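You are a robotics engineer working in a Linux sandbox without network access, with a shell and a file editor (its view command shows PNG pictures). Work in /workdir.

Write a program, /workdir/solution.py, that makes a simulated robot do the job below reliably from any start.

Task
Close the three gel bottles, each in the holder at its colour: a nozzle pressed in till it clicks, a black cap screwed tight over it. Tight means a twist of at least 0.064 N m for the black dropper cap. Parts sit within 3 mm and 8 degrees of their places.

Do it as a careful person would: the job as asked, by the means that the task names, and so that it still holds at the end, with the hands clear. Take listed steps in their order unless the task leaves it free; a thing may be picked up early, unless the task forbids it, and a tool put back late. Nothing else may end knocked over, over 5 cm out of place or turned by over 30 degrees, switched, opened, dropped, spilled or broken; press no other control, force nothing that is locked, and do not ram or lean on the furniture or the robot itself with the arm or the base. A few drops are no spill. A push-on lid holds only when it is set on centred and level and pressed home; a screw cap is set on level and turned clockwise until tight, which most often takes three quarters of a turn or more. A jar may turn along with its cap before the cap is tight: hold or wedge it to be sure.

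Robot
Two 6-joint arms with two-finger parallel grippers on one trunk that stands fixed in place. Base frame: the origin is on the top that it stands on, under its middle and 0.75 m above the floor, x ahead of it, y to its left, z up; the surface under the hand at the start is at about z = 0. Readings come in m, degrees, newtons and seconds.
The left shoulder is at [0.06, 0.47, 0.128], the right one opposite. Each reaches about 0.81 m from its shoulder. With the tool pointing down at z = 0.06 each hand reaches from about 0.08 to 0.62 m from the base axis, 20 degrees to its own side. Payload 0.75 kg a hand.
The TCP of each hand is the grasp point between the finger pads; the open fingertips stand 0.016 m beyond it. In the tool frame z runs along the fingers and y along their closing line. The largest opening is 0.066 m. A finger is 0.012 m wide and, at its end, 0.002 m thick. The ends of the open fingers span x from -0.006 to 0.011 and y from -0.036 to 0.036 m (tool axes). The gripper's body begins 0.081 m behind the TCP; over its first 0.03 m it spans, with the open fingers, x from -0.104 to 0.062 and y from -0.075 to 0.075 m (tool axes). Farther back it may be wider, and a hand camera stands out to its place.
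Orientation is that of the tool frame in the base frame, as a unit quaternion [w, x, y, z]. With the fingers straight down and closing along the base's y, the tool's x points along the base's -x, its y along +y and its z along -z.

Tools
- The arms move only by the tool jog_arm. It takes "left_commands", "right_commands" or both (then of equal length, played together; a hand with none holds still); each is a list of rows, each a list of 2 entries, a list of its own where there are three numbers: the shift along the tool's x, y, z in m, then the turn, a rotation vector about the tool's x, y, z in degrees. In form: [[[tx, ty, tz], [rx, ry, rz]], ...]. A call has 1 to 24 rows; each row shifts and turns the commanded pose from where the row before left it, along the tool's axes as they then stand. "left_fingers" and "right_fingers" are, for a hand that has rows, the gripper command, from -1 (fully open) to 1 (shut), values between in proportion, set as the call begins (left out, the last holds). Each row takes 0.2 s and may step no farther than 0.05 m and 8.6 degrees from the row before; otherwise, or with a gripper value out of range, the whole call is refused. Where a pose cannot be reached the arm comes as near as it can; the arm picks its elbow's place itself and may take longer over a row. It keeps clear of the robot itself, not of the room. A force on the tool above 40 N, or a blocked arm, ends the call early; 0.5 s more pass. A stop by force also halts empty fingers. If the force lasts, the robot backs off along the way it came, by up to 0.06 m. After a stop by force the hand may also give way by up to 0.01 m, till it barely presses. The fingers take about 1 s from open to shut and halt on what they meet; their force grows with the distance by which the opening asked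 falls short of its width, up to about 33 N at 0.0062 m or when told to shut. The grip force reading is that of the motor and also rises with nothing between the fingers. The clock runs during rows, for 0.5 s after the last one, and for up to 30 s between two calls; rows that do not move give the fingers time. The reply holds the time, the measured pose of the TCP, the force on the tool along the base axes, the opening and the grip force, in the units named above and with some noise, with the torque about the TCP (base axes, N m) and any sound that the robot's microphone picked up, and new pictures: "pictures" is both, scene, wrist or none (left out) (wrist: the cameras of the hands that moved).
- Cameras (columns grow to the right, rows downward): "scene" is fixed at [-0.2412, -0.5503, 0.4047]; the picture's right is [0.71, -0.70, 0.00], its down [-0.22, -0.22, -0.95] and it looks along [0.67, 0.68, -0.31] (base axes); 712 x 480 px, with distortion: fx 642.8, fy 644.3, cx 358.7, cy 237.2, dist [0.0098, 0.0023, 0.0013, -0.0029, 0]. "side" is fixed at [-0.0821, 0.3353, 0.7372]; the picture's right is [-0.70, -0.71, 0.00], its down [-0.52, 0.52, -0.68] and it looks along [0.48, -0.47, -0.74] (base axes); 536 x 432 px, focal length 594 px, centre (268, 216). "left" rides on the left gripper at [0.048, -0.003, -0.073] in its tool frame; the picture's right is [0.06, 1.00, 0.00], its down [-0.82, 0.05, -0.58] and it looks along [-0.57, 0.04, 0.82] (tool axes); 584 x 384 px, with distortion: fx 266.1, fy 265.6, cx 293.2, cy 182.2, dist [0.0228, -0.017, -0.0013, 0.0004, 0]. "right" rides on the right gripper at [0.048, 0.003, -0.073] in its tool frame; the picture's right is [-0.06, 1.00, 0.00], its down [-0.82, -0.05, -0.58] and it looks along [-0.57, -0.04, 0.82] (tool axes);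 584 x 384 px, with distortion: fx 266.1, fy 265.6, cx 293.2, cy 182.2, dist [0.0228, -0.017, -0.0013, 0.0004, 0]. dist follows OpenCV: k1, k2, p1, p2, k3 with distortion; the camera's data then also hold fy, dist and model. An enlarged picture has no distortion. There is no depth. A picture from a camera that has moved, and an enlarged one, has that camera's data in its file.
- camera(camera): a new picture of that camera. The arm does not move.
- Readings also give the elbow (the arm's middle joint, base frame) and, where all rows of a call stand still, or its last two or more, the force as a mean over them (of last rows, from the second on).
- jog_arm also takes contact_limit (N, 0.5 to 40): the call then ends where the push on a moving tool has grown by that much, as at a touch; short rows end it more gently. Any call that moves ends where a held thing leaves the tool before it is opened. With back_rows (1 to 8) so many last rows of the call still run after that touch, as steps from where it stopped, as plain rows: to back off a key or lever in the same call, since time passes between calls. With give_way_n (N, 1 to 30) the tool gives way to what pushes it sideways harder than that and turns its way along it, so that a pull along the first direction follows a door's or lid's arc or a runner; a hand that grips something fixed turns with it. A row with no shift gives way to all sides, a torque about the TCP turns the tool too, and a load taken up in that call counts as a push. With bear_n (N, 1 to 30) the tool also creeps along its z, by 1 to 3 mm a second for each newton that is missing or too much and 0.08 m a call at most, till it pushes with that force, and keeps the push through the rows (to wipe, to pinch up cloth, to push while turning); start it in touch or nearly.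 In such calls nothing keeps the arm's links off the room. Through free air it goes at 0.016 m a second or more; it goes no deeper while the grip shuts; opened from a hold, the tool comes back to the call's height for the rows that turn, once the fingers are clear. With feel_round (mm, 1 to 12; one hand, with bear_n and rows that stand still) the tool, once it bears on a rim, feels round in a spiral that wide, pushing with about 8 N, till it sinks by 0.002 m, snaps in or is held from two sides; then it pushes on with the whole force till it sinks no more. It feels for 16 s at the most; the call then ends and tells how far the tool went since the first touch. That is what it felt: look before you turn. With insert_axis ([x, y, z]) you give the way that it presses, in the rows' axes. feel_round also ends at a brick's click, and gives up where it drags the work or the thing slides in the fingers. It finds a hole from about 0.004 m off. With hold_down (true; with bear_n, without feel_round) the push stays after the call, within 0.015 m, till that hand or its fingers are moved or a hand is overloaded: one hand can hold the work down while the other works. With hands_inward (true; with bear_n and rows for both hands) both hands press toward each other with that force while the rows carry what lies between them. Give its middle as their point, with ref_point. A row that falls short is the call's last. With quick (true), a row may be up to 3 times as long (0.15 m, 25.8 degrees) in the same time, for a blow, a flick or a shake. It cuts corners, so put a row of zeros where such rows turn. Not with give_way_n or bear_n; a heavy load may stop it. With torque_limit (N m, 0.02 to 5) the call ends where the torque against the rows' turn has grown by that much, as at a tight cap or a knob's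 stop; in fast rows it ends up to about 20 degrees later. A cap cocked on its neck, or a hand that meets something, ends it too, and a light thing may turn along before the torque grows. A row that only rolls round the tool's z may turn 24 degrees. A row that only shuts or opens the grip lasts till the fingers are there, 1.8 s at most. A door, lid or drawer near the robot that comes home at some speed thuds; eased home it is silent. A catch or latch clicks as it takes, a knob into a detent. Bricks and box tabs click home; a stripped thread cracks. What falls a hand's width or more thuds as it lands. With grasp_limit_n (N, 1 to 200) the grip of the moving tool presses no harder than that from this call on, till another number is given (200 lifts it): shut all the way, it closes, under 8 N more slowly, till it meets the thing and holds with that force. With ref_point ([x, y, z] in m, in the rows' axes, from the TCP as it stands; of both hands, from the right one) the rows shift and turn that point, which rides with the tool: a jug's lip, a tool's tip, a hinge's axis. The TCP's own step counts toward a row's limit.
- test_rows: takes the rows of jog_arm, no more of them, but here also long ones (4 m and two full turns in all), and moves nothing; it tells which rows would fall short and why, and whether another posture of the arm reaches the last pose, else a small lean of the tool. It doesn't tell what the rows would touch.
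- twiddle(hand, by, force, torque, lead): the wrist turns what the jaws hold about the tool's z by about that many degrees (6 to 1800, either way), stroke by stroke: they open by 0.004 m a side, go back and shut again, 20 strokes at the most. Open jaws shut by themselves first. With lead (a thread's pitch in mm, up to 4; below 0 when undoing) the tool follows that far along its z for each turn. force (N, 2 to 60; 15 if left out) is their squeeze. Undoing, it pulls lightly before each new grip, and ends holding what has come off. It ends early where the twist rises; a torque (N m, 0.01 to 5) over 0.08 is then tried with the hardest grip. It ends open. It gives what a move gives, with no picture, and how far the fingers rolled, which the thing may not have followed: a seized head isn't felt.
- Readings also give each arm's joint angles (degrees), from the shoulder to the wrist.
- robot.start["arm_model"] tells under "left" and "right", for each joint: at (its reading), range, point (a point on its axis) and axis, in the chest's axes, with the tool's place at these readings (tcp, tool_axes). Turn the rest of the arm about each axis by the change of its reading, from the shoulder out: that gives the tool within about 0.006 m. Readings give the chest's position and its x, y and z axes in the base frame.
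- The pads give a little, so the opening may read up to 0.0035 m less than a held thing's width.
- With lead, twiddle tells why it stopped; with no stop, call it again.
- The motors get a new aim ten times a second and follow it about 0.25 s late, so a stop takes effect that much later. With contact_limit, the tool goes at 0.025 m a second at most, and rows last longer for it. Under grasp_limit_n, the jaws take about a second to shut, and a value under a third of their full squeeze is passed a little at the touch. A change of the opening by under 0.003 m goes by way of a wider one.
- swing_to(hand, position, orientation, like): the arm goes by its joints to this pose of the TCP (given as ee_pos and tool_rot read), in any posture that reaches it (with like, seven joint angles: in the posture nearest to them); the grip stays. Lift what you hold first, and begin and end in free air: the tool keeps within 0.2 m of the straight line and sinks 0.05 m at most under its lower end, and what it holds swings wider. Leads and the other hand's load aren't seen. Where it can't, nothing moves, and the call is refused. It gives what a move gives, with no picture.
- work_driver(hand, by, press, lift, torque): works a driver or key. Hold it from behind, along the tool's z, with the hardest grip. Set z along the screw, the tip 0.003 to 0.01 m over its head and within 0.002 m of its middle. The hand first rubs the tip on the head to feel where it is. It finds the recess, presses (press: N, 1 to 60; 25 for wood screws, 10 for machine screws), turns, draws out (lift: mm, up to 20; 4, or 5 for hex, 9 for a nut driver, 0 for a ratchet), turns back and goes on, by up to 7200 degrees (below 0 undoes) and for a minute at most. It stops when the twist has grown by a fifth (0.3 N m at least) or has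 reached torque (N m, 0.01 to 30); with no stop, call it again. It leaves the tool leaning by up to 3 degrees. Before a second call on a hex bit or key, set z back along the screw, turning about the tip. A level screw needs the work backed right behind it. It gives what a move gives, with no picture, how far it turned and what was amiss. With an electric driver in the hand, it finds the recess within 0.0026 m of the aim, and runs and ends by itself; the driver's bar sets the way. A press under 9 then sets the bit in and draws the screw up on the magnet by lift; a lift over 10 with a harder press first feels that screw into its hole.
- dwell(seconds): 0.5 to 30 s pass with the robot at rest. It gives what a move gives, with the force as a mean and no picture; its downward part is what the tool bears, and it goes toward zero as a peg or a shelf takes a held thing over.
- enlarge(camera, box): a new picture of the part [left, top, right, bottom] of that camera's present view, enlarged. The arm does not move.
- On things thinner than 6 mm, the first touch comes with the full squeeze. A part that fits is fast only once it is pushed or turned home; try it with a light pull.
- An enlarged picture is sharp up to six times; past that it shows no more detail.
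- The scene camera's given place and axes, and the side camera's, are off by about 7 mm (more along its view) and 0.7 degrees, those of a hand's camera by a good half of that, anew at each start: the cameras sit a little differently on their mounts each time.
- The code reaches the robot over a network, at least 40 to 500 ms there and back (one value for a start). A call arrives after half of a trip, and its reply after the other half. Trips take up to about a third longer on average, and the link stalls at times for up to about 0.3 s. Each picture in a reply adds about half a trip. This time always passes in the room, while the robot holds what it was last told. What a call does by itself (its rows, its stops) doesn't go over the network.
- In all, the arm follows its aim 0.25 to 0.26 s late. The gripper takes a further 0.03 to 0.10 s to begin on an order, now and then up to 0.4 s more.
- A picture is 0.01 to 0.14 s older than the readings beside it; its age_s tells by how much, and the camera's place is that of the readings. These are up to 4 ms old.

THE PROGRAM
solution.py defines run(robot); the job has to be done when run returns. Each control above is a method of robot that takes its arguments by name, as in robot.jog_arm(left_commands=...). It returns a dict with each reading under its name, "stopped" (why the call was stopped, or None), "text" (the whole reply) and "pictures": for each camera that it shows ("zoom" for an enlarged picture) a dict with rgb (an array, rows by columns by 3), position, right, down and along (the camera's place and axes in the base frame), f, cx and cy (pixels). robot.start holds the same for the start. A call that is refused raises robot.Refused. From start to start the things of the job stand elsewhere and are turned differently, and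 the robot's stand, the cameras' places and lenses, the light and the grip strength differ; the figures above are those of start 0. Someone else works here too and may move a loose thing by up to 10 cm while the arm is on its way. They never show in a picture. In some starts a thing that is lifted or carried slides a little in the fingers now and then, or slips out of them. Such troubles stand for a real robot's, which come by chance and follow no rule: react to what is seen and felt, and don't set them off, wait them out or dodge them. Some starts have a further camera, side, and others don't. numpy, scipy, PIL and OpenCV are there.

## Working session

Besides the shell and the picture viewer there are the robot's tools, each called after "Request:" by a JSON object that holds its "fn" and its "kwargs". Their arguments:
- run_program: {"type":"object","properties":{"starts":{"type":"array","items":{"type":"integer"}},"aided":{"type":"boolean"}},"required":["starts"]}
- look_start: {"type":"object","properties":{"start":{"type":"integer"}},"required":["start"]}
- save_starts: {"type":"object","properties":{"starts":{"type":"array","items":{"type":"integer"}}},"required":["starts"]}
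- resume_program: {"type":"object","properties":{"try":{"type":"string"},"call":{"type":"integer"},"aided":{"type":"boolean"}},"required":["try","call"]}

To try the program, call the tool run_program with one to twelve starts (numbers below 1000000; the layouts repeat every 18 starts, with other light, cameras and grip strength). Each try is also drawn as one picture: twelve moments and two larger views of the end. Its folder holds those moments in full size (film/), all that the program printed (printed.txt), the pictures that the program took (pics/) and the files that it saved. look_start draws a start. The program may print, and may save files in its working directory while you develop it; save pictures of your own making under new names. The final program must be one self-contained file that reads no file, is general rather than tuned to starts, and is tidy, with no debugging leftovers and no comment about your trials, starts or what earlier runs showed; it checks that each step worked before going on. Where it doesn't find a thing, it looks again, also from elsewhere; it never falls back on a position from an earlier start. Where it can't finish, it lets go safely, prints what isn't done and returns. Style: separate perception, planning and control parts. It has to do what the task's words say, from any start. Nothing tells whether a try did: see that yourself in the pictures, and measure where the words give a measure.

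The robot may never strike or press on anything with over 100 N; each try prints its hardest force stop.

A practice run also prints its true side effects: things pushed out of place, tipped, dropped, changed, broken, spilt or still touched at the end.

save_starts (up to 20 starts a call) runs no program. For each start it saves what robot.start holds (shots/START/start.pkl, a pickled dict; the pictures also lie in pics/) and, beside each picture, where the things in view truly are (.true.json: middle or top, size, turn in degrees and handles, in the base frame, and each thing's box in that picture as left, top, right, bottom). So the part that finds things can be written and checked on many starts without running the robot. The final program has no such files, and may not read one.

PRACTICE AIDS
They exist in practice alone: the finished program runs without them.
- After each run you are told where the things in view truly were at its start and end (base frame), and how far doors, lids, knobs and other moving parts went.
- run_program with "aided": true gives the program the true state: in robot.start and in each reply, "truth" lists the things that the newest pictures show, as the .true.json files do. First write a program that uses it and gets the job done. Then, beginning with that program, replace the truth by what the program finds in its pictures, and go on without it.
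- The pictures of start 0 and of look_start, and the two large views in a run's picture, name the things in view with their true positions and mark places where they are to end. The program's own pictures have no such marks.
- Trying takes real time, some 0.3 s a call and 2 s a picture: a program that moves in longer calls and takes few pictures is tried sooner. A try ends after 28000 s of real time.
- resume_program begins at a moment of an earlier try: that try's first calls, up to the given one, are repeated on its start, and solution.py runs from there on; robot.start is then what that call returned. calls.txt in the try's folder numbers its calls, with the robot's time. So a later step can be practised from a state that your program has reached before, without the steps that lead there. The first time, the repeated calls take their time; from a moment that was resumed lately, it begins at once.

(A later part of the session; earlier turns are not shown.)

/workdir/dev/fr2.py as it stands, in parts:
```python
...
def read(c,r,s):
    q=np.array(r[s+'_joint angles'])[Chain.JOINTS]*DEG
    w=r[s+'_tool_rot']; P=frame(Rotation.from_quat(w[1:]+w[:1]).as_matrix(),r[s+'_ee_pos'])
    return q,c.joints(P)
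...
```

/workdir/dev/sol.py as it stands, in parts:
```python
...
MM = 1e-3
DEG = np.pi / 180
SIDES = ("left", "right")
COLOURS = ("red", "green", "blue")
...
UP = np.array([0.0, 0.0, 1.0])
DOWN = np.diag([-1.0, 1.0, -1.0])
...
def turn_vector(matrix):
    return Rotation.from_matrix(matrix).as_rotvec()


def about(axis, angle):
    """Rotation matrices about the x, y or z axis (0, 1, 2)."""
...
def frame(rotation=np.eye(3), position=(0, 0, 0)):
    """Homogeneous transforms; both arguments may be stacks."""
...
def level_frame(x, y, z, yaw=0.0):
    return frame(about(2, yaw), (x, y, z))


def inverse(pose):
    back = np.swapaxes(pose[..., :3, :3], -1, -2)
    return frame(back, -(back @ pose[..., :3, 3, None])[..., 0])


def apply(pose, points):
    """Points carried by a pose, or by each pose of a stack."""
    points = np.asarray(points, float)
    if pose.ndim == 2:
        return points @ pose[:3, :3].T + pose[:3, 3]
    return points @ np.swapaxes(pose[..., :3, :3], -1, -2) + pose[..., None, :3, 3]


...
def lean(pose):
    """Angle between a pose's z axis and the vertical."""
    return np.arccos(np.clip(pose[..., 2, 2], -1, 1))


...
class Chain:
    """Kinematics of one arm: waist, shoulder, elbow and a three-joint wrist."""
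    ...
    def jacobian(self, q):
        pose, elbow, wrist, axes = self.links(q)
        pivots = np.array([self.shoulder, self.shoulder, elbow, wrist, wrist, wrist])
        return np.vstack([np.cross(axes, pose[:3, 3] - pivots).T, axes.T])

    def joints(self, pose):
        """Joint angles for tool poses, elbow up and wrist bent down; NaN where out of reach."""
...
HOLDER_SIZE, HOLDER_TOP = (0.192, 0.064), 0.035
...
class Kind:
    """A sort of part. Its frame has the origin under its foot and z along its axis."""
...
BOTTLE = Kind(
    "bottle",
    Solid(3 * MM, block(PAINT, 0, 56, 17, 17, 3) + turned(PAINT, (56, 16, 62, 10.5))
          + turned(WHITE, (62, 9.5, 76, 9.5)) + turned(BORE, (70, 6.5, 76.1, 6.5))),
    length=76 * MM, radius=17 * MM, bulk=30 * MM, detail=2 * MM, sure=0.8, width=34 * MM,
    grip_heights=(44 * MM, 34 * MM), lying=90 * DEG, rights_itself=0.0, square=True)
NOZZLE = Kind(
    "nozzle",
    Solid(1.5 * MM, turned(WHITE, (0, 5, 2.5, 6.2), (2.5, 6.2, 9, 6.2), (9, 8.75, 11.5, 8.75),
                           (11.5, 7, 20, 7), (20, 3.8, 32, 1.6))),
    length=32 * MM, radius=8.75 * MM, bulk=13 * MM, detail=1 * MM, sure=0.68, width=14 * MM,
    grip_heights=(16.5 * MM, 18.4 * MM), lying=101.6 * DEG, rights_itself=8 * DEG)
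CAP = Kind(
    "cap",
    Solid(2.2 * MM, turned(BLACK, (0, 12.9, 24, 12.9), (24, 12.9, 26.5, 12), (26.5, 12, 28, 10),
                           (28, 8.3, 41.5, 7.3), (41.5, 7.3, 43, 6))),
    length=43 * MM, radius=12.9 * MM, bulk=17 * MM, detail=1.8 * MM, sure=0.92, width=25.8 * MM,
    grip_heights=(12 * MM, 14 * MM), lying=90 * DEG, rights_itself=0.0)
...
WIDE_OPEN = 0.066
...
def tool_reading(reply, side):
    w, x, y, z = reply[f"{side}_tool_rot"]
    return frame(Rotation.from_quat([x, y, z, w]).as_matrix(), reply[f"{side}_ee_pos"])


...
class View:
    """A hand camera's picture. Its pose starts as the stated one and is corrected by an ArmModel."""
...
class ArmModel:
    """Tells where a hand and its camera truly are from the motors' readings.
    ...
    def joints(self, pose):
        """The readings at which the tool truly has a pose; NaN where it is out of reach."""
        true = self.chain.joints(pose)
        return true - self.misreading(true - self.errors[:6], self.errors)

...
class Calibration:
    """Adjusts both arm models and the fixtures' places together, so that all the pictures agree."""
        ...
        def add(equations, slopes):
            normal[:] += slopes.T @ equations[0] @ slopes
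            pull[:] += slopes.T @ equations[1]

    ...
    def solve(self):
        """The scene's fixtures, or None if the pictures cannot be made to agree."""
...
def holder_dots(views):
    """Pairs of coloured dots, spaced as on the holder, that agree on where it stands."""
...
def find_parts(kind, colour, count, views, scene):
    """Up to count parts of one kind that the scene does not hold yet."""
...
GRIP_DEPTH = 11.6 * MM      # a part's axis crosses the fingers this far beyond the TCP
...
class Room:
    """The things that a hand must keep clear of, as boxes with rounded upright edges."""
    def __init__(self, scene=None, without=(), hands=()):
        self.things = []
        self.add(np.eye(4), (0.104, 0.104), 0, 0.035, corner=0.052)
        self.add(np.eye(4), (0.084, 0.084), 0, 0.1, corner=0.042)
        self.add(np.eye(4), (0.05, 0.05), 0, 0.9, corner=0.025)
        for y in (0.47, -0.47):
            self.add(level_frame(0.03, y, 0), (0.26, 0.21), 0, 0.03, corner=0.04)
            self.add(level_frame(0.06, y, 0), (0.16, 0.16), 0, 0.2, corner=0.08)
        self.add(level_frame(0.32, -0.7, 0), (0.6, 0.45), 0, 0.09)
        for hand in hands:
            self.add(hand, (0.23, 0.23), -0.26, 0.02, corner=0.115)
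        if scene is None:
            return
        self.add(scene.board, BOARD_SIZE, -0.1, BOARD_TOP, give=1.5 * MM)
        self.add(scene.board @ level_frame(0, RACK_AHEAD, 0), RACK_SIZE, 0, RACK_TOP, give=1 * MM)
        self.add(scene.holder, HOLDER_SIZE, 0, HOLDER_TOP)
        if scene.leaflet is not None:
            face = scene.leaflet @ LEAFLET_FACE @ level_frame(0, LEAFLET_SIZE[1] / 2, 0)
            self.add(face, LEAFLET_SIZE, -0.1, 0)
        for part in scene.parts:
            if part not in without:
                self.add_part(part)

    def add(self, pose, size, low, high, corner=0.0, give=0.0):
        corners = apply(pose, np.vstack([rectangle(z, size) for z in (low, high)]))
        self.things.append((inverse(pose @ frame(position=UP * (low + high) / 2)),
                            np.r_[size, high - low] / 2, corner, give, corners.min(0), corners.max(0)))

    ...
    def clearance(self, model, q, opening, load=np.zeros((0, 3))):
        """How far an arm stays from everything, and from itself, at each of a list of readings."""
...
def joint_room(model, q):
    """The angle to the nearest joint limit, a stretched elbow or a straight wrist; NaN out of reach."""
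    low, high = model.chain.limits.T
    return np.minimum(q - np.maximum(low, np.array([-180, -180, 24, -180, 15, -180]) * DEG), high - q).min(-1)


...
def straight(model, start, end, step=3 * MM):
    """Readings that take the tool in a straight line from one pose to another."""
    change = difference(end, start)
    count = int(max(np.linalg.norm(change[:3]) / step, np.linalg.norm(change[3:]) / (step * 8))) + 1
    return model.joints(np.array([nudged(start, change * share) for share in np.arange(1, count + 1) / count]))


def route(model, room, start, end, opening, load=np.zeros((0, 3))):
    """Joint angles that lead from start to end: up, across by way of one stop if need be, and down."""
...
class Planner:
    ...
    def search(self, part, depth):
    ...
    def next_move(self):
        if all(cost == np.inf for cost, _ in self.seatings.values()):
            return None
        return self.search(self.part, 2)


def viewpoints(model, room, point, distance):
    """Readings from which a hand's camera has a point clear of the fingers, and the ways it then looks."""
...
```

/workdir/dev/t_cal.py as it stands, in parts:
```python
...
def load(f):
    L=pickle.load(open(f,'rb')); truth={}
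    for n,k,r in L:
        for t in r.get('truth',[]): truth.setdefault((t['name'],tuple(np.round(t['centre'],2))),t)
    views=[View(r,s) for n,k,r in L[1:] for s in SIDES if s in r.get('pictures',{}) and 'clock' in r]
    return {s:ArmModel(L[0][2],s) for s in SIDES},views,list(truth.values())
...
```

View /workdir/start0/pics/000_side.png

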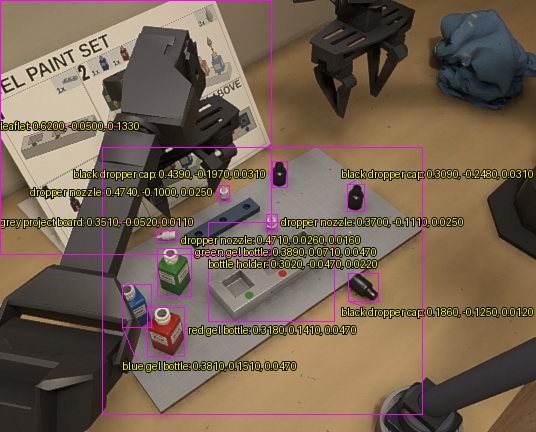

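```bash
cd /workdir; cat dev/t_parts.py; echo ------; cat dev/t_plan.py; echo -----; cat dev/draw.py; echo ----; cat dev/t_cal.py; ls runs; ls runs/007_start120; sed -n 300,318p dev/src/20_perception.py
```

```text
import sys,pickle,glob,time; sys.path.insert(0,'/workdir/dev')
from t_cal import *
C=pickle.load(open('dev/t_cal.pkl','rb')); F=sorted(C)
def get(f):
    _,views,truth=load(f); models,poses,sc=C[f]
    for v,P in zip(views,poses): models[v.side].place(v); v.pose=P
    return models,views,sc,truth
def gauge(sc,truth):
    t=[t for t in truth if 'board' in t['name']][0]; h=[t for t in truth if 'holder' in t['name']][0]
    return level_frame(*t['centre'][:2],0,t['yaw']*DEG)@inverse(sc.board)
def report(parts,truth,G):
    out=[]
    for t in truth:
        if not any(k in t['name'] for k in('gel','nozzle','cap')): continue
        c=[p for p in parts if p.kind.name in t['name'] and (p.colour or '') in t['name']]
        p=min(c,key=lambda p:np.linalg.norm(apply(G@p.pose,UP*p.kind.length/2)-t['centre']),default=None)
        e=(apply(G@p.pose,UP*p.kind.length/2)-t['centre'])*1000 if p else np.ones(3)*999
        bad=np.linalg.norm(e)>4 or abs(lean(p.pose)/DEG-t['tilt'])>5
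        out.append(f"{t['name'].split()[-1][0]}{p.score if p else 0:.2f}"+(f"/{t['tilt']}:{lean(p.pose)/DEG if p else 0:.0f}" if t['tilt'] or bad else '')+(f" BAD{e.round(0)}" if bad else ''))
    return ' '.join(out)
if __name__=='__main__':
    res={}
    for i in map(int,sys.argv[1:]):
        f=F[i]; models,views,sc,truth=get(f); t0=time.process_time()
        for kind,col,n in [(BOTTLE,c,1) for c in COLOURS]+[(CAP,None,3),(NOZZLE,None,3)]: sc.parts+=find_parts(kind,col,n,views,sc)
        print(i,report(sc.parts,truth,gauge(sc,truth)),'t',round(time.process_time()-t0,1),flush=True)
        pickle.dump([(p.kind.name,p.colour,p.pose,p.score) for p in sc.parts],open(f'dev/parts_{i}.pkl','wb'))
------
import sys,pickle,glob,time,json; sys.path.insert(0,'/workdir/dev')
from sol import *
np.set_printoptions(precision=3,suppress=True,linewidth=170)
C=pickle.load(open('dev/t_cal.pkl','rb')); F=sorted(C); KINDS={k.name:k for k in (BOTTLE,NOZZLE,CAP)}
for i in map(int,sys.argv[1:]):
    models,_,sc=C[F[i]]; sc.parts=[Part(KINDS[k],c,p,s) for k,c,p,s in pickle.load(open(f'dev/parts_{i}.pkl','rb'))]
    sc.parts=[p for p in sc.parts if p.middle[1]>-.45]
    parked={s:frame(DOWN,(.24,g*.4,.26)) for s,g in zip(SIDES,(1,-1))}; out=[]; t0=time.process_time(); stack={c:[] for c in COLOURS}
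    for kind,z in ((BOTTLE,0),(NOZZLE,.067),(CAP,.062)):
        for c,p in zip(COLOURS,[p for p in sc.parts if p.kind is kind]):
            c=p.colour or c; seat=shifted(sc.pocket(c),UP*z); txt=kind.name[0]+':'
            for n in range(4):
                m=Planner(models,sc,p,seat,stack[c],parked).next_move()
                if m is None: txt+='NONE'; break
                a=p.pose@frame(about(2,m.spin))@grip_pose(kind,np.array(m.slant)); b=m.target@grip_pose(kind,np.array(m.slant)); M=models[m.side]
                load=apply(inverse(grip_pose(kind,np.array(m.slant))),kind.solid.corners[:,::4].reshape(-1,3))
                r=route(M,Room(sc,[p]),M.joints(shifted(a,UP*HOVER)),M.joints(shifted(b,UP*HOVER)),kind.width,load)
                txt+=f"{m.side[0]}{m.cost:.1f}"+(f"/{m.slant/DEG:.0f}>{lean(m.target)/DEG:.0f}" if not m.last else '')+('' if r else 'NOROUTE')+','
                p.pose=m.target if lean(m.target)>.5 else level_frame(*m.target[:3,3],heading(m.target))
                if m.last: break
            p.pose=seat; stack[c].append(p); out.append(txt)
    print(F[i][14:17],' '.join(out),round(time.process_time()-t0),flush=True)
-----
from sol import *
KINDS={k.name:k for k in (BOTTLE,NOZZLE,CAP)}
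def crop(v,p,size=200,span=None,draw=True):
    c=v.project(p.middle); half=(span or p.kind.length*.75)*v.scale(p.middle); k=size/2/half
    A=np.array([[k,0,size/2-k*c[0]],[0,k,size/2-k*c[1]]]); im=cv2.warpAffine(v.image,A,(size,size),flags=cv2.INTER_CUBIC).clip(0,255).astype(np.uint8)
    if draw:
        E=part_edges(p)(v,p.pose); px,n=v.edge_pixels(p.pose,E)
        for i in range(len(px)):
            a,w=support(v,p.pose,E[[i]],.4e-3)[:,0]; u=px[i]*k+A[:,2]
            col=(0,0,255) if w==0 else (0,255,0) if a/w>.5 else (255,255,0) if a/w>0 else (255,0,255)
            cv2.circle(im,(int(u[0]*16),int(u[1]*16)),16,col,-1,cv2.LINE_AA,4)
    return im
def sheet(ims,cols,name='/workdir/dev/m.png'):
    ims=list(ims)
    while len(ims)%cols: ims.append(ims[0]*0)
    cv2.imwrite(name,np.vstack([np.hstack(ims[i:i+cols]) for i in range(0,len(ims),cols)])[...,::-1])
----
import sys,pickle,glob,time; sys.path.insert(0,'/workdir/dev')
from sol import *
np.set_printoptions(precision=2,suppress=True,linewidth=170)
def load(f):
    L=pickle.load(open(f,'rb')); truth={}
    for n,k,r in L:
        for t in r.get('truth',[]): truth.setdefault((t['name'],tuple(np.round(t['centre'],2))),t)
    views=[View(r,s) for n,k,r in L[1:] for s in SIDES if s in r.get('pictures',{}) and 'clock' in r]
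    return {s:ArmModel(L[0][2],s) for s in SIDES},views,list(truth.values())
if __name__=='__main__':
    out={}
    F=sorted(glob.glob('runs/00[67]_*/log.pkl'))
    for f in F[:int(sys.argv[1])]:
        models,views,truth=load(f); t0=time.process_time(); c=Calibration(models,views); t1=time.process_time(); sc=c.solve()
        T={k:[t for t in truth if k in t['name']][0] for k in ('holder','board','leaflet')}
        if sc is None: print(f,'FAILED'); continue
        G=level_frame(*T['holder']['centre'][:2],0,T['holder']['yaw']*DEG)@inverse(sc.holder)
        er=lambda P,t:np.r_[(P[:2,3]-t['centre'][:2])*1000,wrap(heading(P)-t['yaw']*DEG)/DEG].round(1)
        print(f[9:17],er(sc.holder,T['holder']),er(G@sc.board,T['board']),er(G@sc.leaflet@level_frame(0,.0965,0),T['leaflet']) if sc.leaflet is not None else None,'ls',round(fixture_score('leaflet',sc.leaflet,views),2) if sc.leaflet is not None else 0,'agr',c.agreement().round(2),'wob',(c.wobble[:,:3].std()*1000).round(2),(c.wobble[:,3:].std()/DEG).round(3),models['left'].mount_error[:3]*1000,[round(float(m.weights.mean()),2) for m in c.fingers.values()],round(t1-t0,1),round(time.process_time()-t1,1))
        out[f]=(models,[v.pose for v in views],sc)
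    pickle.dump(out,open('dev/t_cal.pkl','wb'))
002_start0
004_start0
004_start17
004_start4
005_start6
006_start108
006_start109
006_start110
006_start111
006_start112
006_start113
006_start114
006_start115
006_start116
006_start117
006_start118
006_start119
007_start120
007_start121
007_start122
007_start123
007_start124
007_start125
calls.txt
film
film.png
log.pkl
pics
printed.txt
solution.py
            camera[:, first_view + 6 * index:][:, :6] = np.eye(6)
            for name, matches in sighting.items():
                slopes, column = -camera, first_place + 3 * names.index(name)
                slopes[self.FLAT, column + np.arange(3)] = 1
                slopes[:3, column + 2] = np.cross(UP, view.eye - self.places[name][:3, 3])
                add(matches.equations(view, self.places[name], view.eye), slopes)
        for index, (side, model) in enumerate(self.models.items()):
            view = next(view for view in self.views if view.side == side).moved(model.mount)
            add(self.fingers[side].equations(view, np.eye(4), view.eye), -np.eye(6, len(values), 15 * index + 9))

        values = values - np.linalg.solve(normal, pull)
        for model, own in zip(arms, values[:first_place].reshape(-1, 15)):
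            model.errors, model.mount_error = own[:9], own[9:]
        for name, own in zip(names, values[first_place:first_view].reshape(-1, 3)):
            self.places[name] = nudged(self.places[name], own @ np.eye(6)[self.FLAT])
        self.wobble = values[first_view:].reshape(-1, 6)
        for view, wobble in zip(self.views, self.wobble):
            model = self.models[view.side]
            view.pose = nudged(model.pose(view.joints) @ model.mount, wobble)
```

```bash
cd /workdir; df -h . | tail -1; ls runs/007_start120/pics | head -8; head -8 runs/007_start120/calls.txt | cut -c1-220; cat runs/007_start120/printed.txt | cut -c1-400 | head -40; python3 - <<'E'
import pickle,numpy as np
L=pickle.load(open('runs/007_start120/log.pkl','rb'))
print(L[0][2]['arm_model']['left']['range']); print(L[3][2]['text']); print(L[3][2].get('truth')[:2])
E
```

```text
/dev/vda        252G  2.3G   79G   3% /
000_left.json
000_left.png
000_right.json
000_right.png
000_scene.json
000_scene.png
000_side.json
000_side.png
1 3.1 s jog_arm
2 6.4 s jog_arm
3 8.6 s jog_arm
4 10.9 s jog_arm
5 13.2 s jog_arm
6 16.6 s jog_arm
7 21.8 s jog_arm
8 27.5 s jog_arm
[[-175.0, 175.0], [-104.0, 70.0], [0.0, 0.0], [2.0, 178.0], [-175.0, 175.0], [-105.0, 126.0], [-175.0, 175.0]]
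clock: 8.6
left_ee_pos: [0.3277, 0.2712, 0.2385]
left_tool_rot: [-0.002, -0.129, 0.992, -0.003]
left_force: [-5.8, 4.4, -2.9]
left_mean force: [-4.62, 3.54, -3.15]
left_wrist_torque: [0.07, 0.21, -0.06]
left_opening: 0.0659
left_grasp_force: 0.0
left_joint angles: [36.3, -5.0, 0.0, 93.8, 0.5, 91.2, 51.1]
left_elbow: [0.0887, 0.4516, 0.4319]
right_ee_pos: [0.2393, -0.4008, 0.2589]
right_tool_rot: [-0.001, 0.001, 1.0, 0.005]
right_force: [3.8, 1.6, 3.8]
right_mean force: [3.83, 1.92, 3.81]
right_wrist_torque: [-0.13, 0.15, -0.02]
right_opening: 0.066
right_grasp_force: 0.1
right_joint angles: [20.4, -31.3, 0.0, 113.0, 0.6, 98.2, 20.6]
right_elbow: [-0.0407, -0.5082, 0.4117]
left joints allow a turn about the tool's z of: [220.0, -120.0]
chest position: [0.0002, 0.0001, 0.128]
chest axes: [[1.0, 0.0, 0.0], [0.0, 1.0, 0.0], [0.0, 0.0, 1.0]]
[{'name': 'bottle holder', 'centre': [0.256, 0.049, 0.022], 'size': [0.192, 0.064, 0.026], 'yaw': 85.0, 'tilt': 0, 'foot_top_z': [0.009, 0.035]}, {'name': 'green gel bottle', 'centre': [0.404, 0.155, 0.047], 'size': [0.034, 0.034, 0.076], 'yaw': -43.0, 'tilt': 0, 'foot_top_z': [0.009, 0.085]}]
```

```bash
cd /workdir; cat dev/fr2.py | head -60; python3 - <<'E'
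import sys,pickle,glob; sys.path.insert(0,'dev')
from sol import *
np.set_printoptions(precision=2,suppress=True,linewidth=170)
for f in sorted(glob.glob('runs/006*/log.pkl'))[:5]:
    L=pickle.load(open(f,'rb')); X=[];Y=[]
    for n,k,r in L[1:]:
        if k.get('tag'):
            s,q=k['tag']; c=Chain(L[0][2],s); qr=c.joints(tool_reading(r,s)); J=c.jacobian(qr)
            X.append(q-qr); Y.append(J.T@np.r_[r.get(s+'_mean force',r[s+'_force']),r[s+'_wrist_torque']])
    X=np.array(X);Y=np.array(Y)
    print([ (round(np.polyfit(X[:,j],Y[:,j],1)[0]),round(np.corrcoef(X[:,j],Y[:,j])[0,1],2)) for j in range(6)], np.abs(Y).mean(0), X.mean(0)/DEG)
E
```

```text
import pickle,glob
exec(open('/workdir/dev/src/00_head.py').read())
np.set_printoptions(precision=2,suppress=True,linewidth=170)
def read(c,r,s):
    q=np.array(r[s+'_joint angles'])[Chain.JOINTS]*DEG
    w=r[s+'_tool_rot']; P=frame(Rotation.from_quat(w[1:]+w[:1]).as_matrix(),r[s+'_ee_pos'])
    return q,c.joints(P)
rows=[]
for k,f in enumerate(sorted(glob.glob('runs/00[67]_*/log.pkl'))):
    L=pickle.load(open(f,'rb')); C={s:Chain(L[0][2],s) for s in SIDES}
    prev={s:read(C[s],L[0][2],s)[0] for s in SIDES}; i={s:0 for s in SIDES}
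    for n,kw,r in L[1:]:
        if kw.get('tag'):
            s,q=kw['tag']; a,b=read(C[s],r,s)
            rows.append((k,s=='right',i[s],*((q-prev[s])/DEG),*((a-q)/DEG),*((b-a)/DEG),*(q/DEG))); prev[s]=q; i[s]+=1
R=np.array(rows); np.save('dev/fr2.npy',R)
print('pose-ik minus reading',R[:,15:21].mean(0),R[:,15:21].std(0))
for s in (0,1):
  for i in range(9):
    m=(R[:,1]==s)&(R[:,2]==i)
    print(s,i,'dq',R[m,3:9].mean(0).round(0),'err',R[m,9:15].mean(0),'sd',R[m,9:15].std(0))
for k in range(6):
    m=(R[:,0]==k)&(R[:,1]==0)
    print(k); print(R[m,9:15].T)
[(1, np.float64(0.03)), (30, np.float64(0.67)), (-268, np.float64(-0.86)), (-5, np.float64(-0.46)), (95, np.float64(0.34)), (0, np.float64(-0.09))] [0.11 0.41 2.41 0.08 1.52 0.01] [-0.06 -0.03 -0.18  0.13  0.18 -0.06]
[(-6, np.float64(-0.25)), (26, np.float64(0.67)), (-196, np.float64(-0.78)), (0, np.float64(-0.03)), (61, np.float64(0.24)), (1, np.float64(0.12))] [0.1  0.38 2.4  0.06 1.57 0.02] [-0.02 -0.14 -0.1   0.02  0.14  0.05]
[(1, np.float64(0.03)), (27, np.float64(0.69)), (-200, np.float64(-0.73)), (-5, np.float64(-0.4)), (6, np.float64(0.02)), (-1, np.float64(-0.25))] [0.1  0.36 2.42 0.07 1.59 0.02] [-0.07 -0.16 -0.13  0.04  0.15 -0.08]
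[(-6, np.float64(-0.17)), (21, np.float64(0.63)), (-275, np.float64(-0.81)), (-1, np.float64(-0.05)), (89, np.float64(0.26)), (-1, np.float64(-0.32))] [0.1  0.3  2.29 0.06 1.52 0.01] [-0.   -0.16 -0.11  0.05  0.08  0.02]
[(0, np.float64(-0.01)), (19, np.float64(0.63)), (-160, np.float64(-0.66)), (0, np.float64(-0.03)), (23, np.float64(0.09)), (-1, np.float64(-0.38))] [0.11 0.3  2.24 0.07 1.45 0.02] [-0.01 -0.13 -0.19  0.07  0.13 -0.02]
```

```bash
cd /workdir; cat > dev/src/40_control.py <<'E'


# ======================================================================================
# Control
# ======================================================================================

STILL = [[0, 0, 0], [0, 0, 0]]


class Trouble(Exception):
    """A step did not work out."""


def paced(chain, path, pace):
    """Joint angles along a path, one set for each row, that start and end gently."""
    poses = chain.pose(path)
    steps = inverse(poses[:-1]) @ poses[1:]
    lengths = np.maximum(np.linalg.norm(steps[:, :3, 3], axis=1) / (35 * MM),
                         np.linalg.norm(turn_vector(steps[:, :3, :3]), axis=1) / (7.5 * DEG))
    marks = np.r_[0, np.cumsum(lengths + 1e-9)]
    for count in itertools.count(1):
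        row = np.arange(count)
        strides = np.minimum(pace, np.minimum(0.3 * (row + 1), 0.04 * 2.2 ** np.minimum(count - 1 - row, 5)))
        if strides.sum() >= marks[-1]:
            reached = np.cumsum(strides) * marks[-1] / strides.sum()
            return np.array([np.interp(reached, marks, angles) for angles in path.T]).T


class Arm:
    """Drives one arm. Friction keeps each joint behind its aim by some play, which is made up for."""

    PLAY = np.array([0.23, 0.38, 0.48, 0.13, 0.26, 0.21]) * DEG

    def __init__(self, robot, side):
        self.robot, self.side, self.model = robot, side, ArmModel(robot.start, side)
        self.slack = np.zeros(6)
        self.note(robot.start)

    def note(self, reply):
        self.reply, self.opening = reply, reply[f"{self.side}_opening"]
        self.q = self.model.chain.joints(tool_reading(reply, self.side))

    @property
    def pose(self):
        return self.model.pose(self.q)

    def jog(self, rows, opening=None, **options):
        if opening is not None:
            options[f"{self.side}_fingers"] = float(np.clip(1 - 2 * opening / WIDE_OPEN, -1, 1))
        self.note(self.robot.jog_arm(**{f"{self.side}_commands": rows}, **options))

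    def aim(self, aims, **options):
        """Lead the joints' aims from where they are through a list of others."""
        poses = self.model.chain.pose(np.array(aims))
        rows = [[step[:3, 3].tolist(), (turn_vector(step[:3, :3]) / DEG).tolist()]
                for step in inverse(poses[:-1]) @ poses[1:]]
        for first in range(0, len(rows), 24):
            self.jog(rows[first:first + 24], **options)
            if self.reply["stopped"]:
                self.slack = np.zeros(6)
                raise Trouble(f"the {self.side} arm stopped: {self.reply['stopped']}")

    def follow(self, *paths, pace=1.0, **options):
        aims, q = [self.q + self.slack], self.q
        for path in paths:
            for stop in paced(self.model.chain, np.vstack([q, path]), pace):
                self.slack = np.clip(self.slack + 25 * (stop - q), -self.PLAY, self.PLAY)
                aims.append(stop + self.slack)
                q = stop
        self.aim(aims, **options)

    def slide(self, pose, pace=0.3, **options):
        """Move the tool in a straight line."""
        path = straight(self.model, self.pose, pose)
        if not (joint_room(self.model, path) > 0).all():
            raise Trouble(f"the {self.side} arm cannot reach")
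        self.follow(path, pace=pace, **options)

    def reach(self, pose, tolerance=0.3 * MM, point=UP * GRIP_DEPTH):
        """Slide to a pose and go on correcting till a point of the tool is near enough to its place."""
        for _ in range(5):
            if np.linalg.norm(apply(self.pose, point) - apply(pose, point)) < tolerance:
                break
            self.slide(pose)

    def grip(self, opening, force=200):
        self.jog([STILL], opening, grasp_limit_n=force)

    def look(self):
        self.jog([STILL], pictures="wrist")
        return self.model.place(View(self.reply, self.side))
E
cat > dev/src/50_job.py <<'E'


# ======================================================================================
# The job
# ======================================================================================

# Tool poses of the left hand for the first look around (x, y, z, yaw, tilt); the right hand's mirror them.
SURVEY = [(0.16, 0.38, 0.21, -70, 20), (0.36, 0.38, 0.21, -90, 0), (0.36, 0.22, 0.21, -90, 0),
          (0.16, 0.12, 0.21, -90, -10), (0.12, 0.24, 0.21, -30, 0), (0.28, 0.10, 0.23, 0, -10),
          (0.34, 0.04, 0.21, 90, -10), (0.22, 0.20, 0.22, 150, 0)]
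PARKED = (0.24, 0.40, 0.26, 0, 0)


def mirrored(side, x, y, z, yaw, tilt):
    sign = 1 if side == "left" else -1
    return frame(about(2, sign * yaw * DEG) @ DOWN @ about(1, -tilt * DEG), (x, sign * y, z))


class Job:
    def __init__(self, robot):
        self.arms = {side: Arm(robot, side) for side in SIDES}
        self.models = {side: arm.model for side, arm in self.arms.items()}
        self.parked = {side: mirrored(side, *PARKED) for side in SIDES}
        self.scene = None
        self.seated = {colour: [] for colour in COLOURS}

    def room(self, arm, without=()):
        return Room(self.scene, without, [self.parked[side] for side in SIDES if side != arm.side])

    def park(self, arm):
        if np.linalg.norm(arm.pose[:3, 3] - self.parked[arm.side][:3, 3]) > 0.03:
            self.go(arm, arm.model.joints(self.parked[arm.side]))

    def go(self, arm, q, without=(), load=np.zeros((0, 3)), **options):
        paths = route(arm.model, self.room(arm, without), arm.q, q, arm.opening, load)
        if paths is None:
            raise Trouble(f"no free way for the {arm.side} arm")
        arm.follow(*(path for path in paths if len(path) > 1), **options)

    def take(self, side):
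        """One arm, once the other is out of its way."""
        for arm in self.arms.values():
            if arm.side != side:
                self.park(arm)
        return self.arms[side]

    def look_at(self, arm, point, distance, count):
        """Pictures of a point from differing sides."""
        places, ways, costs = viewpoints(arm.model, self.room(arm), point, distance)
        views = []
        while len(views) < count and np.isfinite(costs).any():
            best = (costs + 0.3 * np.abs(places - arm.q).max(1)).argmin()
            costs = costs + 8 * np.maximum(0.6 - np.linalg.norm(ways - ways[best], axis=1), 0)
            costs[best] = np.inf
            self.go(arm, places[best])
            views.append(arm.look())
        return views

    def survey(self):
        views = []
        for side in SIDES:
            arm = self.take(side)
            for place in SURVEY:
                self.go(arm, arm.model.joints(mirrored(side, *place)))
                views.append(arm.look())
        pairs = holder_dots(views)
        for side in SIDES[::-1]:
            views += self.look_at(self.take(side), pairs[0].holder[:3, 3] + UP * HOLDER_TOP, 0.25, 2)
        self.scene = Calibration(self.models, views).solve()
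        for kind, colour, count in [(BOTTLE, colour, 1) for colour in COLOURS] + [(CAP, None, 3), (NOZZLE, None, 3)]:
            self.scene.parts += find_parts(kind, colour, count, views, self.scene)
        return views
E
python3 - <<'E'
import re
p='/workdir/dev/src/30_planning.py'; s=open(p).read()
s=s.replace('''        if scene is None:
            return
        self.add(scene.board''','''        if scene is None:
            self.add(level_frame(0.3, 0, 0), (1.0, 1.0), 0, 0.12)
            self.add(level_frame(0.6, 0, 0), (0.2, 0.7), 0, 0.27)
            return
        self.add(scene.board''')
s=s.replace('''        return self.search(self.part, 2)''','''        return self.search(self.part, 1) or self.search(self.part, 2)''')
open(p,'w').write(s)
E
cat > dev/harness.py <<'E'

# ---------------------------------------------------------------- development harness
import pickle, os, time, json, traceback, glob
np.set_printoptions(precision=2, suppress=True, linewidth=170)
KINDS = {k.name: k for k in (BOTTLE, NOZZLE, CAP)}
LOG = open('log.txt', 'w')
def say(*a):
    print(*a, file=LOG, flush=True)
class Proxy:
    def __init__(self, robot, n0=0):
        self.robot, self.start, self.Refused, self.n = robot, robot.start, robot.Refused, n0
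        self.f = open('log.pkl', 'wb'); self.truth = {}; self.keep('start', {}, robot.start)
    def keep(self, name, kw, r):
        slim = dict(r)
        if r.get('pictures'):
            slim['pictures'] = {c: dict(p, rgb=cv2.imencode('.png', np.asarray(p['rgb'], np.uint8), [cv2.IMWRITE_PNG_COMPRESSION, 1])[1]) for c, p in r['pictures'].items()}
        pickle.dump((self.n, name, kw, slim), self.f); self.f.flush(); self.last = r
    def __getattr__(self, name):
        def call(**kw):
            r = getattr(self.robot, name)(**kw); self.n += 1; self.keep(name, kw, r); return r
        return call
class Pick(pickle.Pickler):
    def persistent_id(self, o):
        if isinstance(o, Kind): return ('kind', o.name)
        if isinstance(o, Proxy): return ('robot', 0)
        if isinstance(o, type) and globals().get(o.__name__) is o and o.__module__ == Kind.__module__: return ('class', o.__name__)
    def reducer_override(self, o):
        if type(o).__module__ == Kind.__module__ and not isinstance(o, type):
            return copy.copyreg._reconstructor if False else __import__('copyreg')._reconstructor, (type(o), object, None), o.__dict__
        return NotImplemented
def checkpoint(job, robot, tag):
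    with open(f'ck_{tag}.pkl', 'wb') as f: Pick(f).dump((robot.n, job))
    say('checkpoint', tag, 'call', robot.n, 'clock', robot.last.get('clock'), 'cpu', round(time.process_time()))
def restore(path, robot):
    class Un(pickle.Unpickler):
        def persistent_load(self, p):
            return KINDS[p[1]] if p[0] == 'kind' else robot if p[0] == 'robot' else globals()[p[1]]
    n, job = Un(open(path, 'rb')).load()
    if robot is not None: robot.n = n
    return job
def read_log(path):
    out = []
    with open(path, 'rb') as f:
        while True:
            try: n, name, kw, r = pickle.load(f)
            except (EOFError, pickle.UnpicklingError): return out
            out.append((n, name, kw, r))
def unpack(r):
    return dict(r, pictures={c: dict(p, rgb=cv2.imdecode(p['rgb'], 1)) for c, p in r['pictures'].items()})
E
cat > dev/x1.py <<'E'
def run(robot):
    robot = Proxy(robot); job = Job(robot)
    views = job.survey()
    for p in job.scene.parts: say(p, p.pose[:3, 3] * 1000, round(lean(p.pose) / DEG), round(p.score, 2))
    checkpoint(job, robot, 'survey')
E
cat > dev/build.py <<'E'
import glob,sys
def source(): return ''.join(open(f).read() for f in sorted(glob.glob('/workdir/dev/src/*.py')))
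if __name__=='__main__':
    H=open('/workdir/dev/harness.py').read()
    open('/workdir/dev/sol.py','w').write(source()+H.replace("LOG = open('log.txt', 'w')","LOG = None"))
    if len(sys.argv)>1:
        open('/workdir/solution.py','w').write(source()+(H+open(sys.argv[1]).read() if sys.argv[1]!='final' else ''))
E
python3 dev/build.py dev/x1.py; cat > dev/t_route.py <<'E'
import sys,pickle; sys.path.insert(0,'dev')
from sol import *
L=pickle.load(open('runs/007_start120/log.pkl','rb'))
class R: start=L[0][2]
job=Job(R)
for s in SIDES:
    arm=job.arms[s]; q=arm.q
    for P in [job.parked[s]]+[mirrored(s,*p) for p in SURVEY]+[job.parked[s]]:
        q2=arm.model.joints(P); t=time.process_time(); r=route(arm.model,job.room(arm),q,q2,.066)
        print(s,q2/DEG,[len(paced(arm.model.chain,p,1)) for p in r if len(p)>1] if r else None,job.room(arm).clearance(arm.model,q2[None],.066)*1000,round(time.process_time()-t,2)); q=q2
    for p in ((.15,0,.035),(.3,0,.035),(.22,-.06,.035)): print(len(viewpoints(arm.model,job.room(arm),np.array(p),.25)[0]))
E
OMP_NUM_THREADS=1 python3 dev/t_route.py
```

```text
left [ 21.29 -31.02 112.61  -0.    98.41  21.29] [1, 12, 1] [30.] 0.09
left [ 18.7  -55.77 135.86  15.5   87.2  -50.33] [1, 15, 1] [27.6] 0.09
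left [ 16.72  -8.56 103.13  -0.    85.43 -73.28] [1, 11, 1] [30.] 0.09
left [ 39.82   6.04  85.96  -0.    88.01 -50.18] [1, 10, 1] [30.] 0.09
left [ 75.43   7.42  84.72  -2.52  97.54 -14.69] [1, 12, 1] [30.] 0.09
left [ 75.39 -22.85 116.28  -0.    86.57  45.39] [1, 13, 1] [30.] 0.09
left [ 55.47  18.37  65.38   8.4  101.83  56.79] [1, 11, 1] [30.] 0.08
left [ 54.7   26.4   56.64   5.76  88.78 144.99] [1, 17, 1] [30.] 0.07
left [  59.36   -8.55  101.2    -0.     87.35 -150.64] [1, 45, 1] [30.] 0.08
left [ 21.29 -31.02 112.61  -0.    98.41  21.29] [1, 33, 1] [30.] 0.1
60
49
33
right [ 21.26 -31.12 112.66   0.    98.46  21.26] [1, 14, 1] [30.] 0.09
right [ 18.62 -55.91 135.88  15.52  87.33 -50.38] [1, 15, 1] [27.6] 0.09
right [ 16.7   -8.66 103.21   0.    85.45 -73.3 ] [1, 11, 1] [30.] 0.09
right [ 39.83   5.94  86.06   0.    88.   -50.17] [1, 10, 1] [30.] 0.09
right [ 75.48   7.34  84.8   -2.52  97.54 -14.64] [1, 12, 1] [30.] 0.09
right [ 75.46 -22.94 116.32   0.    86.61  45.46] [1, 13, 1] [30.] 0.08
right [ 55.49  18.26  65.52   8.41 101.79  56.81] [1, 11, 1] [30.] 0.08
right [ 54.72  26.28  56.81   5.76  88.72 145.  ] [1, 17, 1] [30.] 0.07
right [  59.4    -8.64  101.27    0.     87.37 -150.6 ] [1, 45, 1] [30.] 0.08
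right [ 21.26 -31.12 112.66   0.    98.46  21.26] [1, 33, 1] [30.] 0.09
59
49
78
```

```bash
cd /workdir; python3 - <<'E'
p='/workdir/dev/src/50_job.py'; s=open(p).read()
a=s.index('SURVEY = ['); b=s.index('PARKED')
s=s[:a]+'''SURVEY = [(0.16, 0.38, 0.21, -70, 20), (0.36, 0.38, 0.21, -90, 0), (0.36, 0.22, 0.21, -90, 0),
          (0.22, 0.20, 0.22, 170, 0), (0.16, 0.12, 0.21, -90, -10), (0.12, 0.24, 0.21, -30, 0),
          (0.28, 0.10, 0.23, 0, -10), (0.34, 0.04, 0.21, 90, -10)]
'''+s[b:]
open(p,'w').write(s)
E
python3 dev/build.py dev/x1.py
```

```text
(no output)
```

Request:
{"fn": "run_program", "kwargs": {"starts": [227,230,216], "aided": true}}

```text
start 227: the program ran to its end; ended at 110 s after 43 calls; force stops 0; side effects: none; picture: runs/008_start227/film.png
truly, at the start (base frame, m): bottle holder middle [0.23, 0.023, 0.022], turned -10.0 degrees; green gel bottle middle [0.408, 0.096, 0.047], turned 115.0 degrees; red gel bottle middle [0.186, 0.161, 0.047], turned -173.0 degrees; blue gel bottle middle [0.295, 0.203, 0.047], turned 135.0 degrees; dropper nozzle middle [0.387, 0.046, 0.028], turned -90.0 degrees; dropper nozzle middle [0.387, -0.002, 0.028], turned -90.0 degrees; dropper nozzle middle [0.433, -0.054, 0.025], turned 118.0 degrees; black dropper cap middle [0.113, -0.091, 0.022], turned 55.0 degrees; black dropper cap middle [0.279, -0.18, 0.031], turned 87.0 degrees; black dropper cap middle [0.347, -0.137, 0.031], turned -11.0 degrees; grey project board middle [0.307, -0.002, 0.011], turned -90.0 degrees; leaflet middle [0.584, 0.027, 0.133], turned -90.0 degrees
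truly, at the end (base frame, m): bottle holder middle [0.23, 0.023, 0.022], turned -10.0 degrees; green gel bottle middle [0.408, 0.096, 0.047], turned 115.0 degrees; red gel bottle middle [0.186, 0.161, 0.047], turned -173.0 degrees; blue gel bottle middle [0.295, 0.203, 0.047], turned 135.0 degrees; dropper nozzle middle [0.387, 0.046, 0.028], turned -90.0 degrees; dropper nozzle middle [0.387, -0.002, 0.028], turned -90.0 degrees; dropper nozzle middle [0.433, -0.054, 0.025], turned 118.0 degrees; black dropper cap middle [0.113, -0.091, 0.022], turned 55.0 degrees; black dropper cap middle [0.279, -0.18, 0.031], turned 87.0 degrees; black dropper cap middle [0.347, -0.137, 0.031], turned -11.0 degrees; grey project board middle [0.307, -0.002, 0.011], turned -90.0 degrees; blue painting t-shirt middle [0.322, -0.677, 0.044]; leaflet middle [0.584, 0.027, 0.133], turned -90.0 degrees

start 230: the program crashed; ended at 4 s after 1 calls; force stops 0; side effects: none; picture: runs/008_start230/film.png
truly, at the start (base frame, m): bottle holder middle [0.19, -0.079, 0.022], turned -151.0 degrees; green gel bottle middle [0.345, 0.044, 0.047], turned -109.0 degrees; red gel bottle middle [0.21, 0.074, 0.047], turned 7.0 degrees; blue gel bottle middle [0.248, 0.173, 0.047], turned 80.0 degrees; dropper nozzle middle [0.376, -0.038, 0.025], turned 138.0 degrees; dropper nozzle middle [0.331, -0.063, 0.028], turned -86.0 degrees; dropper nozzle middle [0.36, -0.095, 0.025], turned 79.0 degrees; black dropper cap middle [0.251, -0.203, 0.031], turned 37.0 degrees; black dropper cap middle [0.293, -0.266, 0.031], turned -92.0 degrees; black dropper cap middle [0.354, -0.246, 0.031], turned -68.0 degrees; leaflet middle [0.525, -0.037, 0.133], turned -92.0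 degrees; grey project board middle [0.251, -0.069, 0.011], turned -86.0 degrees
truly, at the end (base frame, m): bottle holder middle [0.19, -0.079, 0.022], turned -151.0 degrees; green gel bottle middle [0.345, 0.044, 0.047], turned -109.0 degrees; red gel bottle middle [0.21, 0.074, 0.047], turned 7.0 degrees; blue gel bottle middle [0.248, 0.173, 0.047], turned 80.0 degrees; dropper nozzle middle [0.376, -0.038, 0.025], turned 138.0 degrees; dropper nozzle middle [0.331, -0.063, 0.028], turned -86.0 degrees; dropper nozzle middle [0.36, -0.095, 0.025], turned 79.0 degrees; black dropper cap middle [0.251, -0.203, 0.031], turned 37.0 degrees; black dropper cap middle [0.293, -0.266, 0.031], turned -92.0 degrees; black dropper cap middle [0.354, -0.246, 0.031], turned -68.0 degrees; leaflet middle [0.525, -0.037, 0.133], turned -92.0 degrees; grey project board middle [0.251, -0.069, 0.011], turned -86.0 degrees; blue painting t-shirt middle [0.272, -0.727, 0.044]
Traceback (most recent call last):
  File "solution.py", line 1560, in run
    views = job.survey()
  File "solution.py", line 1500, in survey
    self.go(arm, arm.model.joints(mirrored(side, *place)))
    ~~~~~~~^^^^^^^^^^^^^^^^^^^^^^^^^^^^^^^^^^^^^^^^^^^^^^^
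  File "solution.py", line 1473, in go
    raise Trouble(f"no free way for the {arm.side} arm")
<run_path>.Trouble: no free way for the left arm

start 216: the program ran to its end; ended at 121 s after 43 calls; force stops 0; side effects: none; picture: runs/008_start216/film.png
truly, at the start (base frame, m): bottle holder middle [0.302, -0.047, 0.022], turned -96.0 degrees; green gel bottle middle [0.389, 0.071, 0.047], turned 20.0 degrees; red gel bottle middle [0.318, 0.141, 0.047], turned -158.0 degrees; blue gel bottle middle [0.381, 0.152, 0.047], turned -96.0 degrees; dropper nozzle middle [0.471, 0.026, 0.016], turned 146.0 degrees; dropper nozzle middle [0.474, -0.1, 0.025], turned 145.0 degrees; dropper nozzle middle [0.37, -0.111, 0.025], turned -101.0 degrees; black dropper cap middle [0.186, -0.124, 0.012], turned 88.0 degrees; black dropper cap middle [0.309, -0.248, 0.031], turned 177.0 degrees; black dropper cap middle [0.439, -0.197, 0.031], turned -1.0 degrees; grey project board middle [0.351, -0.051, 0.011], turned -96.0 degrees; leaflet middle [0.62, -0.05, 0.133], turned -90.0 degrees
truly, at the end (base frame, m): bottle holder middle [0.302, -0.047, 0.022], turned -96.0 degrees; green gel bottle middle [0.389, 0.071, 0.047], turned 20.0 degrees; red gel bottle middle [0.318, 0.141, 0.047], turned -158.0 degrees; blue gel bottle middle [0.381, 0.152, 0.047], turned -96.0 degrees; dropper nozzle middle [0.471, 0.026, 0.016], turned 146.0 degrees; dropper nozzle middle [0.474, -0.1, 0.025], turned 145.0 degrees; dropper nozzle middle [0.37, -0.111, 0.025], turned -101.0 degrees; black dropper cap middle [0.186, -0.124, 0.012], turned 88.0 degrees; black dropper cap middle [0.309, -0.248, 0.031], turned 177.0 degrees; black dropper cap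 middle [0.439, -0.197, 0.031], turned -1.0 degrees; grey project board middle [0.351, -0.051, 0.011], turned -96.0 degrees; blue painting t-shirt middle [0.372, -0.727, 0.044]; leaflet middle [0.62, -0.05, 0.133], turned -90.0 degrees
```

```bash
cd /workdir; cat runs/008_start227/log.txt runs/008_start216/log.txt; cat > dev/t.py <<'E'
import sys,pickle; sys.path.insert(0,'dev')
from sol import *
L=read_log('runs/008_start230/log.pkl')
for n,name,kw,r in L: print(n,r['left_ee_pos'],r['left_joint angles'],r['right_ee_pos'],r['right_joint angles'])
for i in range(18):
    s=pickle.load(open(f'shots/{i}/start.pkl','rb')); print(i,s['left_ee_pos'],s['left_tool_rot'],s['left_joint angles'],s['right_ee_pos'],s['right_joint angles'])
E
OMP_NUM_THREADS=1 python3 dev/t.py; wc -l dev/src/*
```

```text
red bottle [188.46 161.67   9.13] 0 0.9
green bottle [410.52  96.6    9.21] 0 0.81
blue bottle [297.52 203.07   9.18] 0 0.9
cap [ 350.03 -137.27    9.16] 0 0.98
cap [ 281.93 -180.49    9.14] 0 0.93
cap [115.47 -91.36   0.24] 0 0.92
nozzle [389.65  -1.98  12.12] 0 0.78
nozzle [389.51  46.04  12.07] 0 0.69
nozzle [436.13 -54.07   9.09] 0 0.65
checkpoint survey call 43 clock 109.9 cpu 25
red bottle [321.12 141.75   9.28] 0 0.88
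green bottle [393.16  72.61   9.22] 0 0.81
blue bottle [384.3  152.76   9.16] 0 0.86
cap [ 313.4  -247.6     9.22] 0 0.98
cap [ 443.5  -196.08    9.21] 0 0.98
cap [ 210.77 -124.38   13.75] 90 0.95
nozzle [463.75  16.56  20.48] 101 0.84
checkpoint survey call 43 clock 120.3 cpu 47
0 [0.3507, 0.0347, 0.2256] [56.3, 47.0, 0.0, 16.0, 0.0, 118.0, 55.9] [0.2754, -0.2215, 0.3173] [49.1, -2.9, 0.0, 76.2, 0.0, 107.5, 48.8]
1 [0.3519, 0.0335, 0.2172] [56.3, 46.9, 0.0, 18.0, 0.0, 116.9, 55.9] [0.238, -0.4004, 0.2582] [21.1, -31.3, 0.0, 113.1, 0.3, 98.4, 21.1]
0 [0.3472, 0.0591, 0.2242] [-0.005, 0.004, 1.0, 0.007] [55.0, 33.5, 0.0, 41.3, 0.0, 106.2, 54.6] [0.2957, -0.1927, 0.2746] [49.6, 2.2, 0.0, 78.5, 0.0, 100.2, 49.4]
1 [0.3329, 0.1152, 0.2259] [-0.004, 0.003, 1.0, 0.006] [52.5, 18.7, 0.0, 65.1, 0.0, 97.1, 52.1] [0.3365, -0.1054, 0.2254] [52.8, 20.9, 0.0, 61.7, 0.0, 98.2, 52.5]
2 [0.3253, 0.1355, 0.2268] [-0.005, 0.003, 1.0, 0.006] [51.6, 14.2, 0.0, 71.6, 0.0, 95.2, 51.2] [0.3788, -0.2379, 0.2276] [36.0, 7.4, 0.0, 80.8, 0.1, 92.7, 35.7]
3 [0.3448, 0.0688, 0.2259] [-0.005, 0.003, 1.0, 0.006] [54.6, 30.5, 0.0, 46.1, 0.1, 104.3, 54.2] [0.3723, -0.2486, 0.2276] [35.3, 5.0, 0.0, 83.9, 0.0, 91.9, 35.1]
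4 [0.3487, 0.2301, 0.2262] [-0.006, 0.001, 1.0, 0.005] [39.8, 3.7, 0.0, 85.9, 0.0, 91.4, 39.6] [0.3422, -0.0858, 0.2259] [53.7, 25.9, 0.0, 53.8, 0.1, 101.2, 53.4]
5 [0.3278, 0.1308, 0.2635] [-0.005, 0.003, 1.0, 0.007] [51.7, 16.6, 0.0, 60.9, 0.0, 103.5, 51.4] [0.3344, -0.1111, 0.2254] [52.6, 19.6, 0.0, 63.8, 0.1, 97.5, 52.3]
6 [0.3393, 0.0938, 0.2256] [-0.005, 0.003, 1.0, 0.006] [53.4, 23.8, 0.0, 57.2, 0.1, 99.9, 53.0] [0.365, -0.2018, 0.2257] [41.3, 9.7, 0.0, 78.0, 0.0, 93.2, 41.0]
7 [0.3251, 0.3196, 0.3234] [-0.006, 0.001, 1.0, 0.003] [29.5, -7.2, 0.0, 79.8, 0.1, 108.2, 29.4] [0.3926, -0.6164, 0.2186] [-23.7, 1.8, 0.0, 89.7, -0.1, 90.2, -23.5]
8 [0.3499, 0.2283, 0.2498] [-0.005, 0.001, 1.0, 0.005] [39.8, 4.3, 0.0, 80.6, 0.0, 96.0, 39.6] [0.3341, -0.1136, 0.2268] [52.4, 19.1, 0.0, 64.3, 0.1, 97.5, 52.0]
9 [0.3215, 0.1441, 0.2269] [-0.005, 0.003, 1.0, 0.005] [51.2, 12.2, 0.0, 74.4, 0.1, 94.3, 50.8] [0.3297, -0.1242, 0.2263] [52.0, 16.7, 0.0, 67.9, 0.0, 96.4, 51.7]
10 [0.3155, 0.1577, 0.2673] [-0.005, 0.002, 1.0, 0.005] [50.6, 10.1, 0.0, 69.5, 0.1, 101.2, 50.4] [0.3232, -0.1404, 0.2275] [51.4, 13.0, 0.0, 73.2, 0.0, 94.7, 51.0]
11 [0.3222, 0.1432, 0.2271] [-0.004, 0.003, 1.0, 0.006] [51.3, 12.5, 0.0, 73.9, 0.0, 94.5, 50.9] [0.3243, -0.1384, 0.2688] [51.5, 14.8, 0.0, 62.5, 0.0, 103.6, 51.2]
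12 [0.3227, 0.141, 0.2578] [-0.005, 0.003, 1.0, 0.006] [51.3, 13.7, 0.0, 66.3, 0.1, 101.0, 51.0] [0.3259, -0.1348, 0.2265] [51.6, 14.3, 0.0, 71.4, 0.1, 95.2, 51.3]
13 [0.3376, 0.0996, 0.2256] [-0.004, 0.003, 1.0, 0.006] [53.2, 22.3, 0.0, 59.5, 0.0, 99.0, 52.8] [0.3211, -0.1452, 0.256] [51.2, 12.6, 0.0, 68.1, 0.1, 100.1, 50.8]
14 [0.3499, 0.0413, 0.2257] [-0.004, 0.003, 1.0, 0.007] [55.9, 41.0, 0.0, 27.5, 0.0, 112.5, 55.5] [0.3385, -0.2441, 0.2279] [39.0, 0.4, 0.0, 89.6, 0.1, 90.8, 38.7]
15 [0.3385, 0.0992, 0.2583] [-0.004, 0.002, 1.0, 0.007] [53.1, 24.5, 0.0, 49.6, 0.0, 106.8, 52.8] [0.3158, -0.1567, 0.2272] [50.7, 9.4, 0.0, 78.2, 0.0, 93.3, 50.4]
16 [0.2795, 0.0735, 0.2732] [-0.003, 0.002, 1.0, 0.008] [61.1, 22.8, 0.0, 49.5, -0.1, 108.7, 60.7] [0.2934, -0.196, 0.278] [49.4, 1.3, 0.0, 78.8, 0.2, 100.5, 49.1]
17 [0.3243, 0.1398, 0.2734] [-0.004, 0.002, 1.0, 0.007] [51.3, 14.9, 0.0, 61.6, 0.0, 104.5, 51.1] [0.3313, -0.1202, 0.2252] [52.2, 17.6, 0.0, 66.8, 0.0, 96.6, 51.9]
  175 dev/src/00_head.py
  231 dev/src/10_things.py
  624 dev/src/20_perception.py
  315 dev/src/30_planning.py
   91 dev/src/40_control.py
   72 dev/src/50_job.py
 1508 total
```

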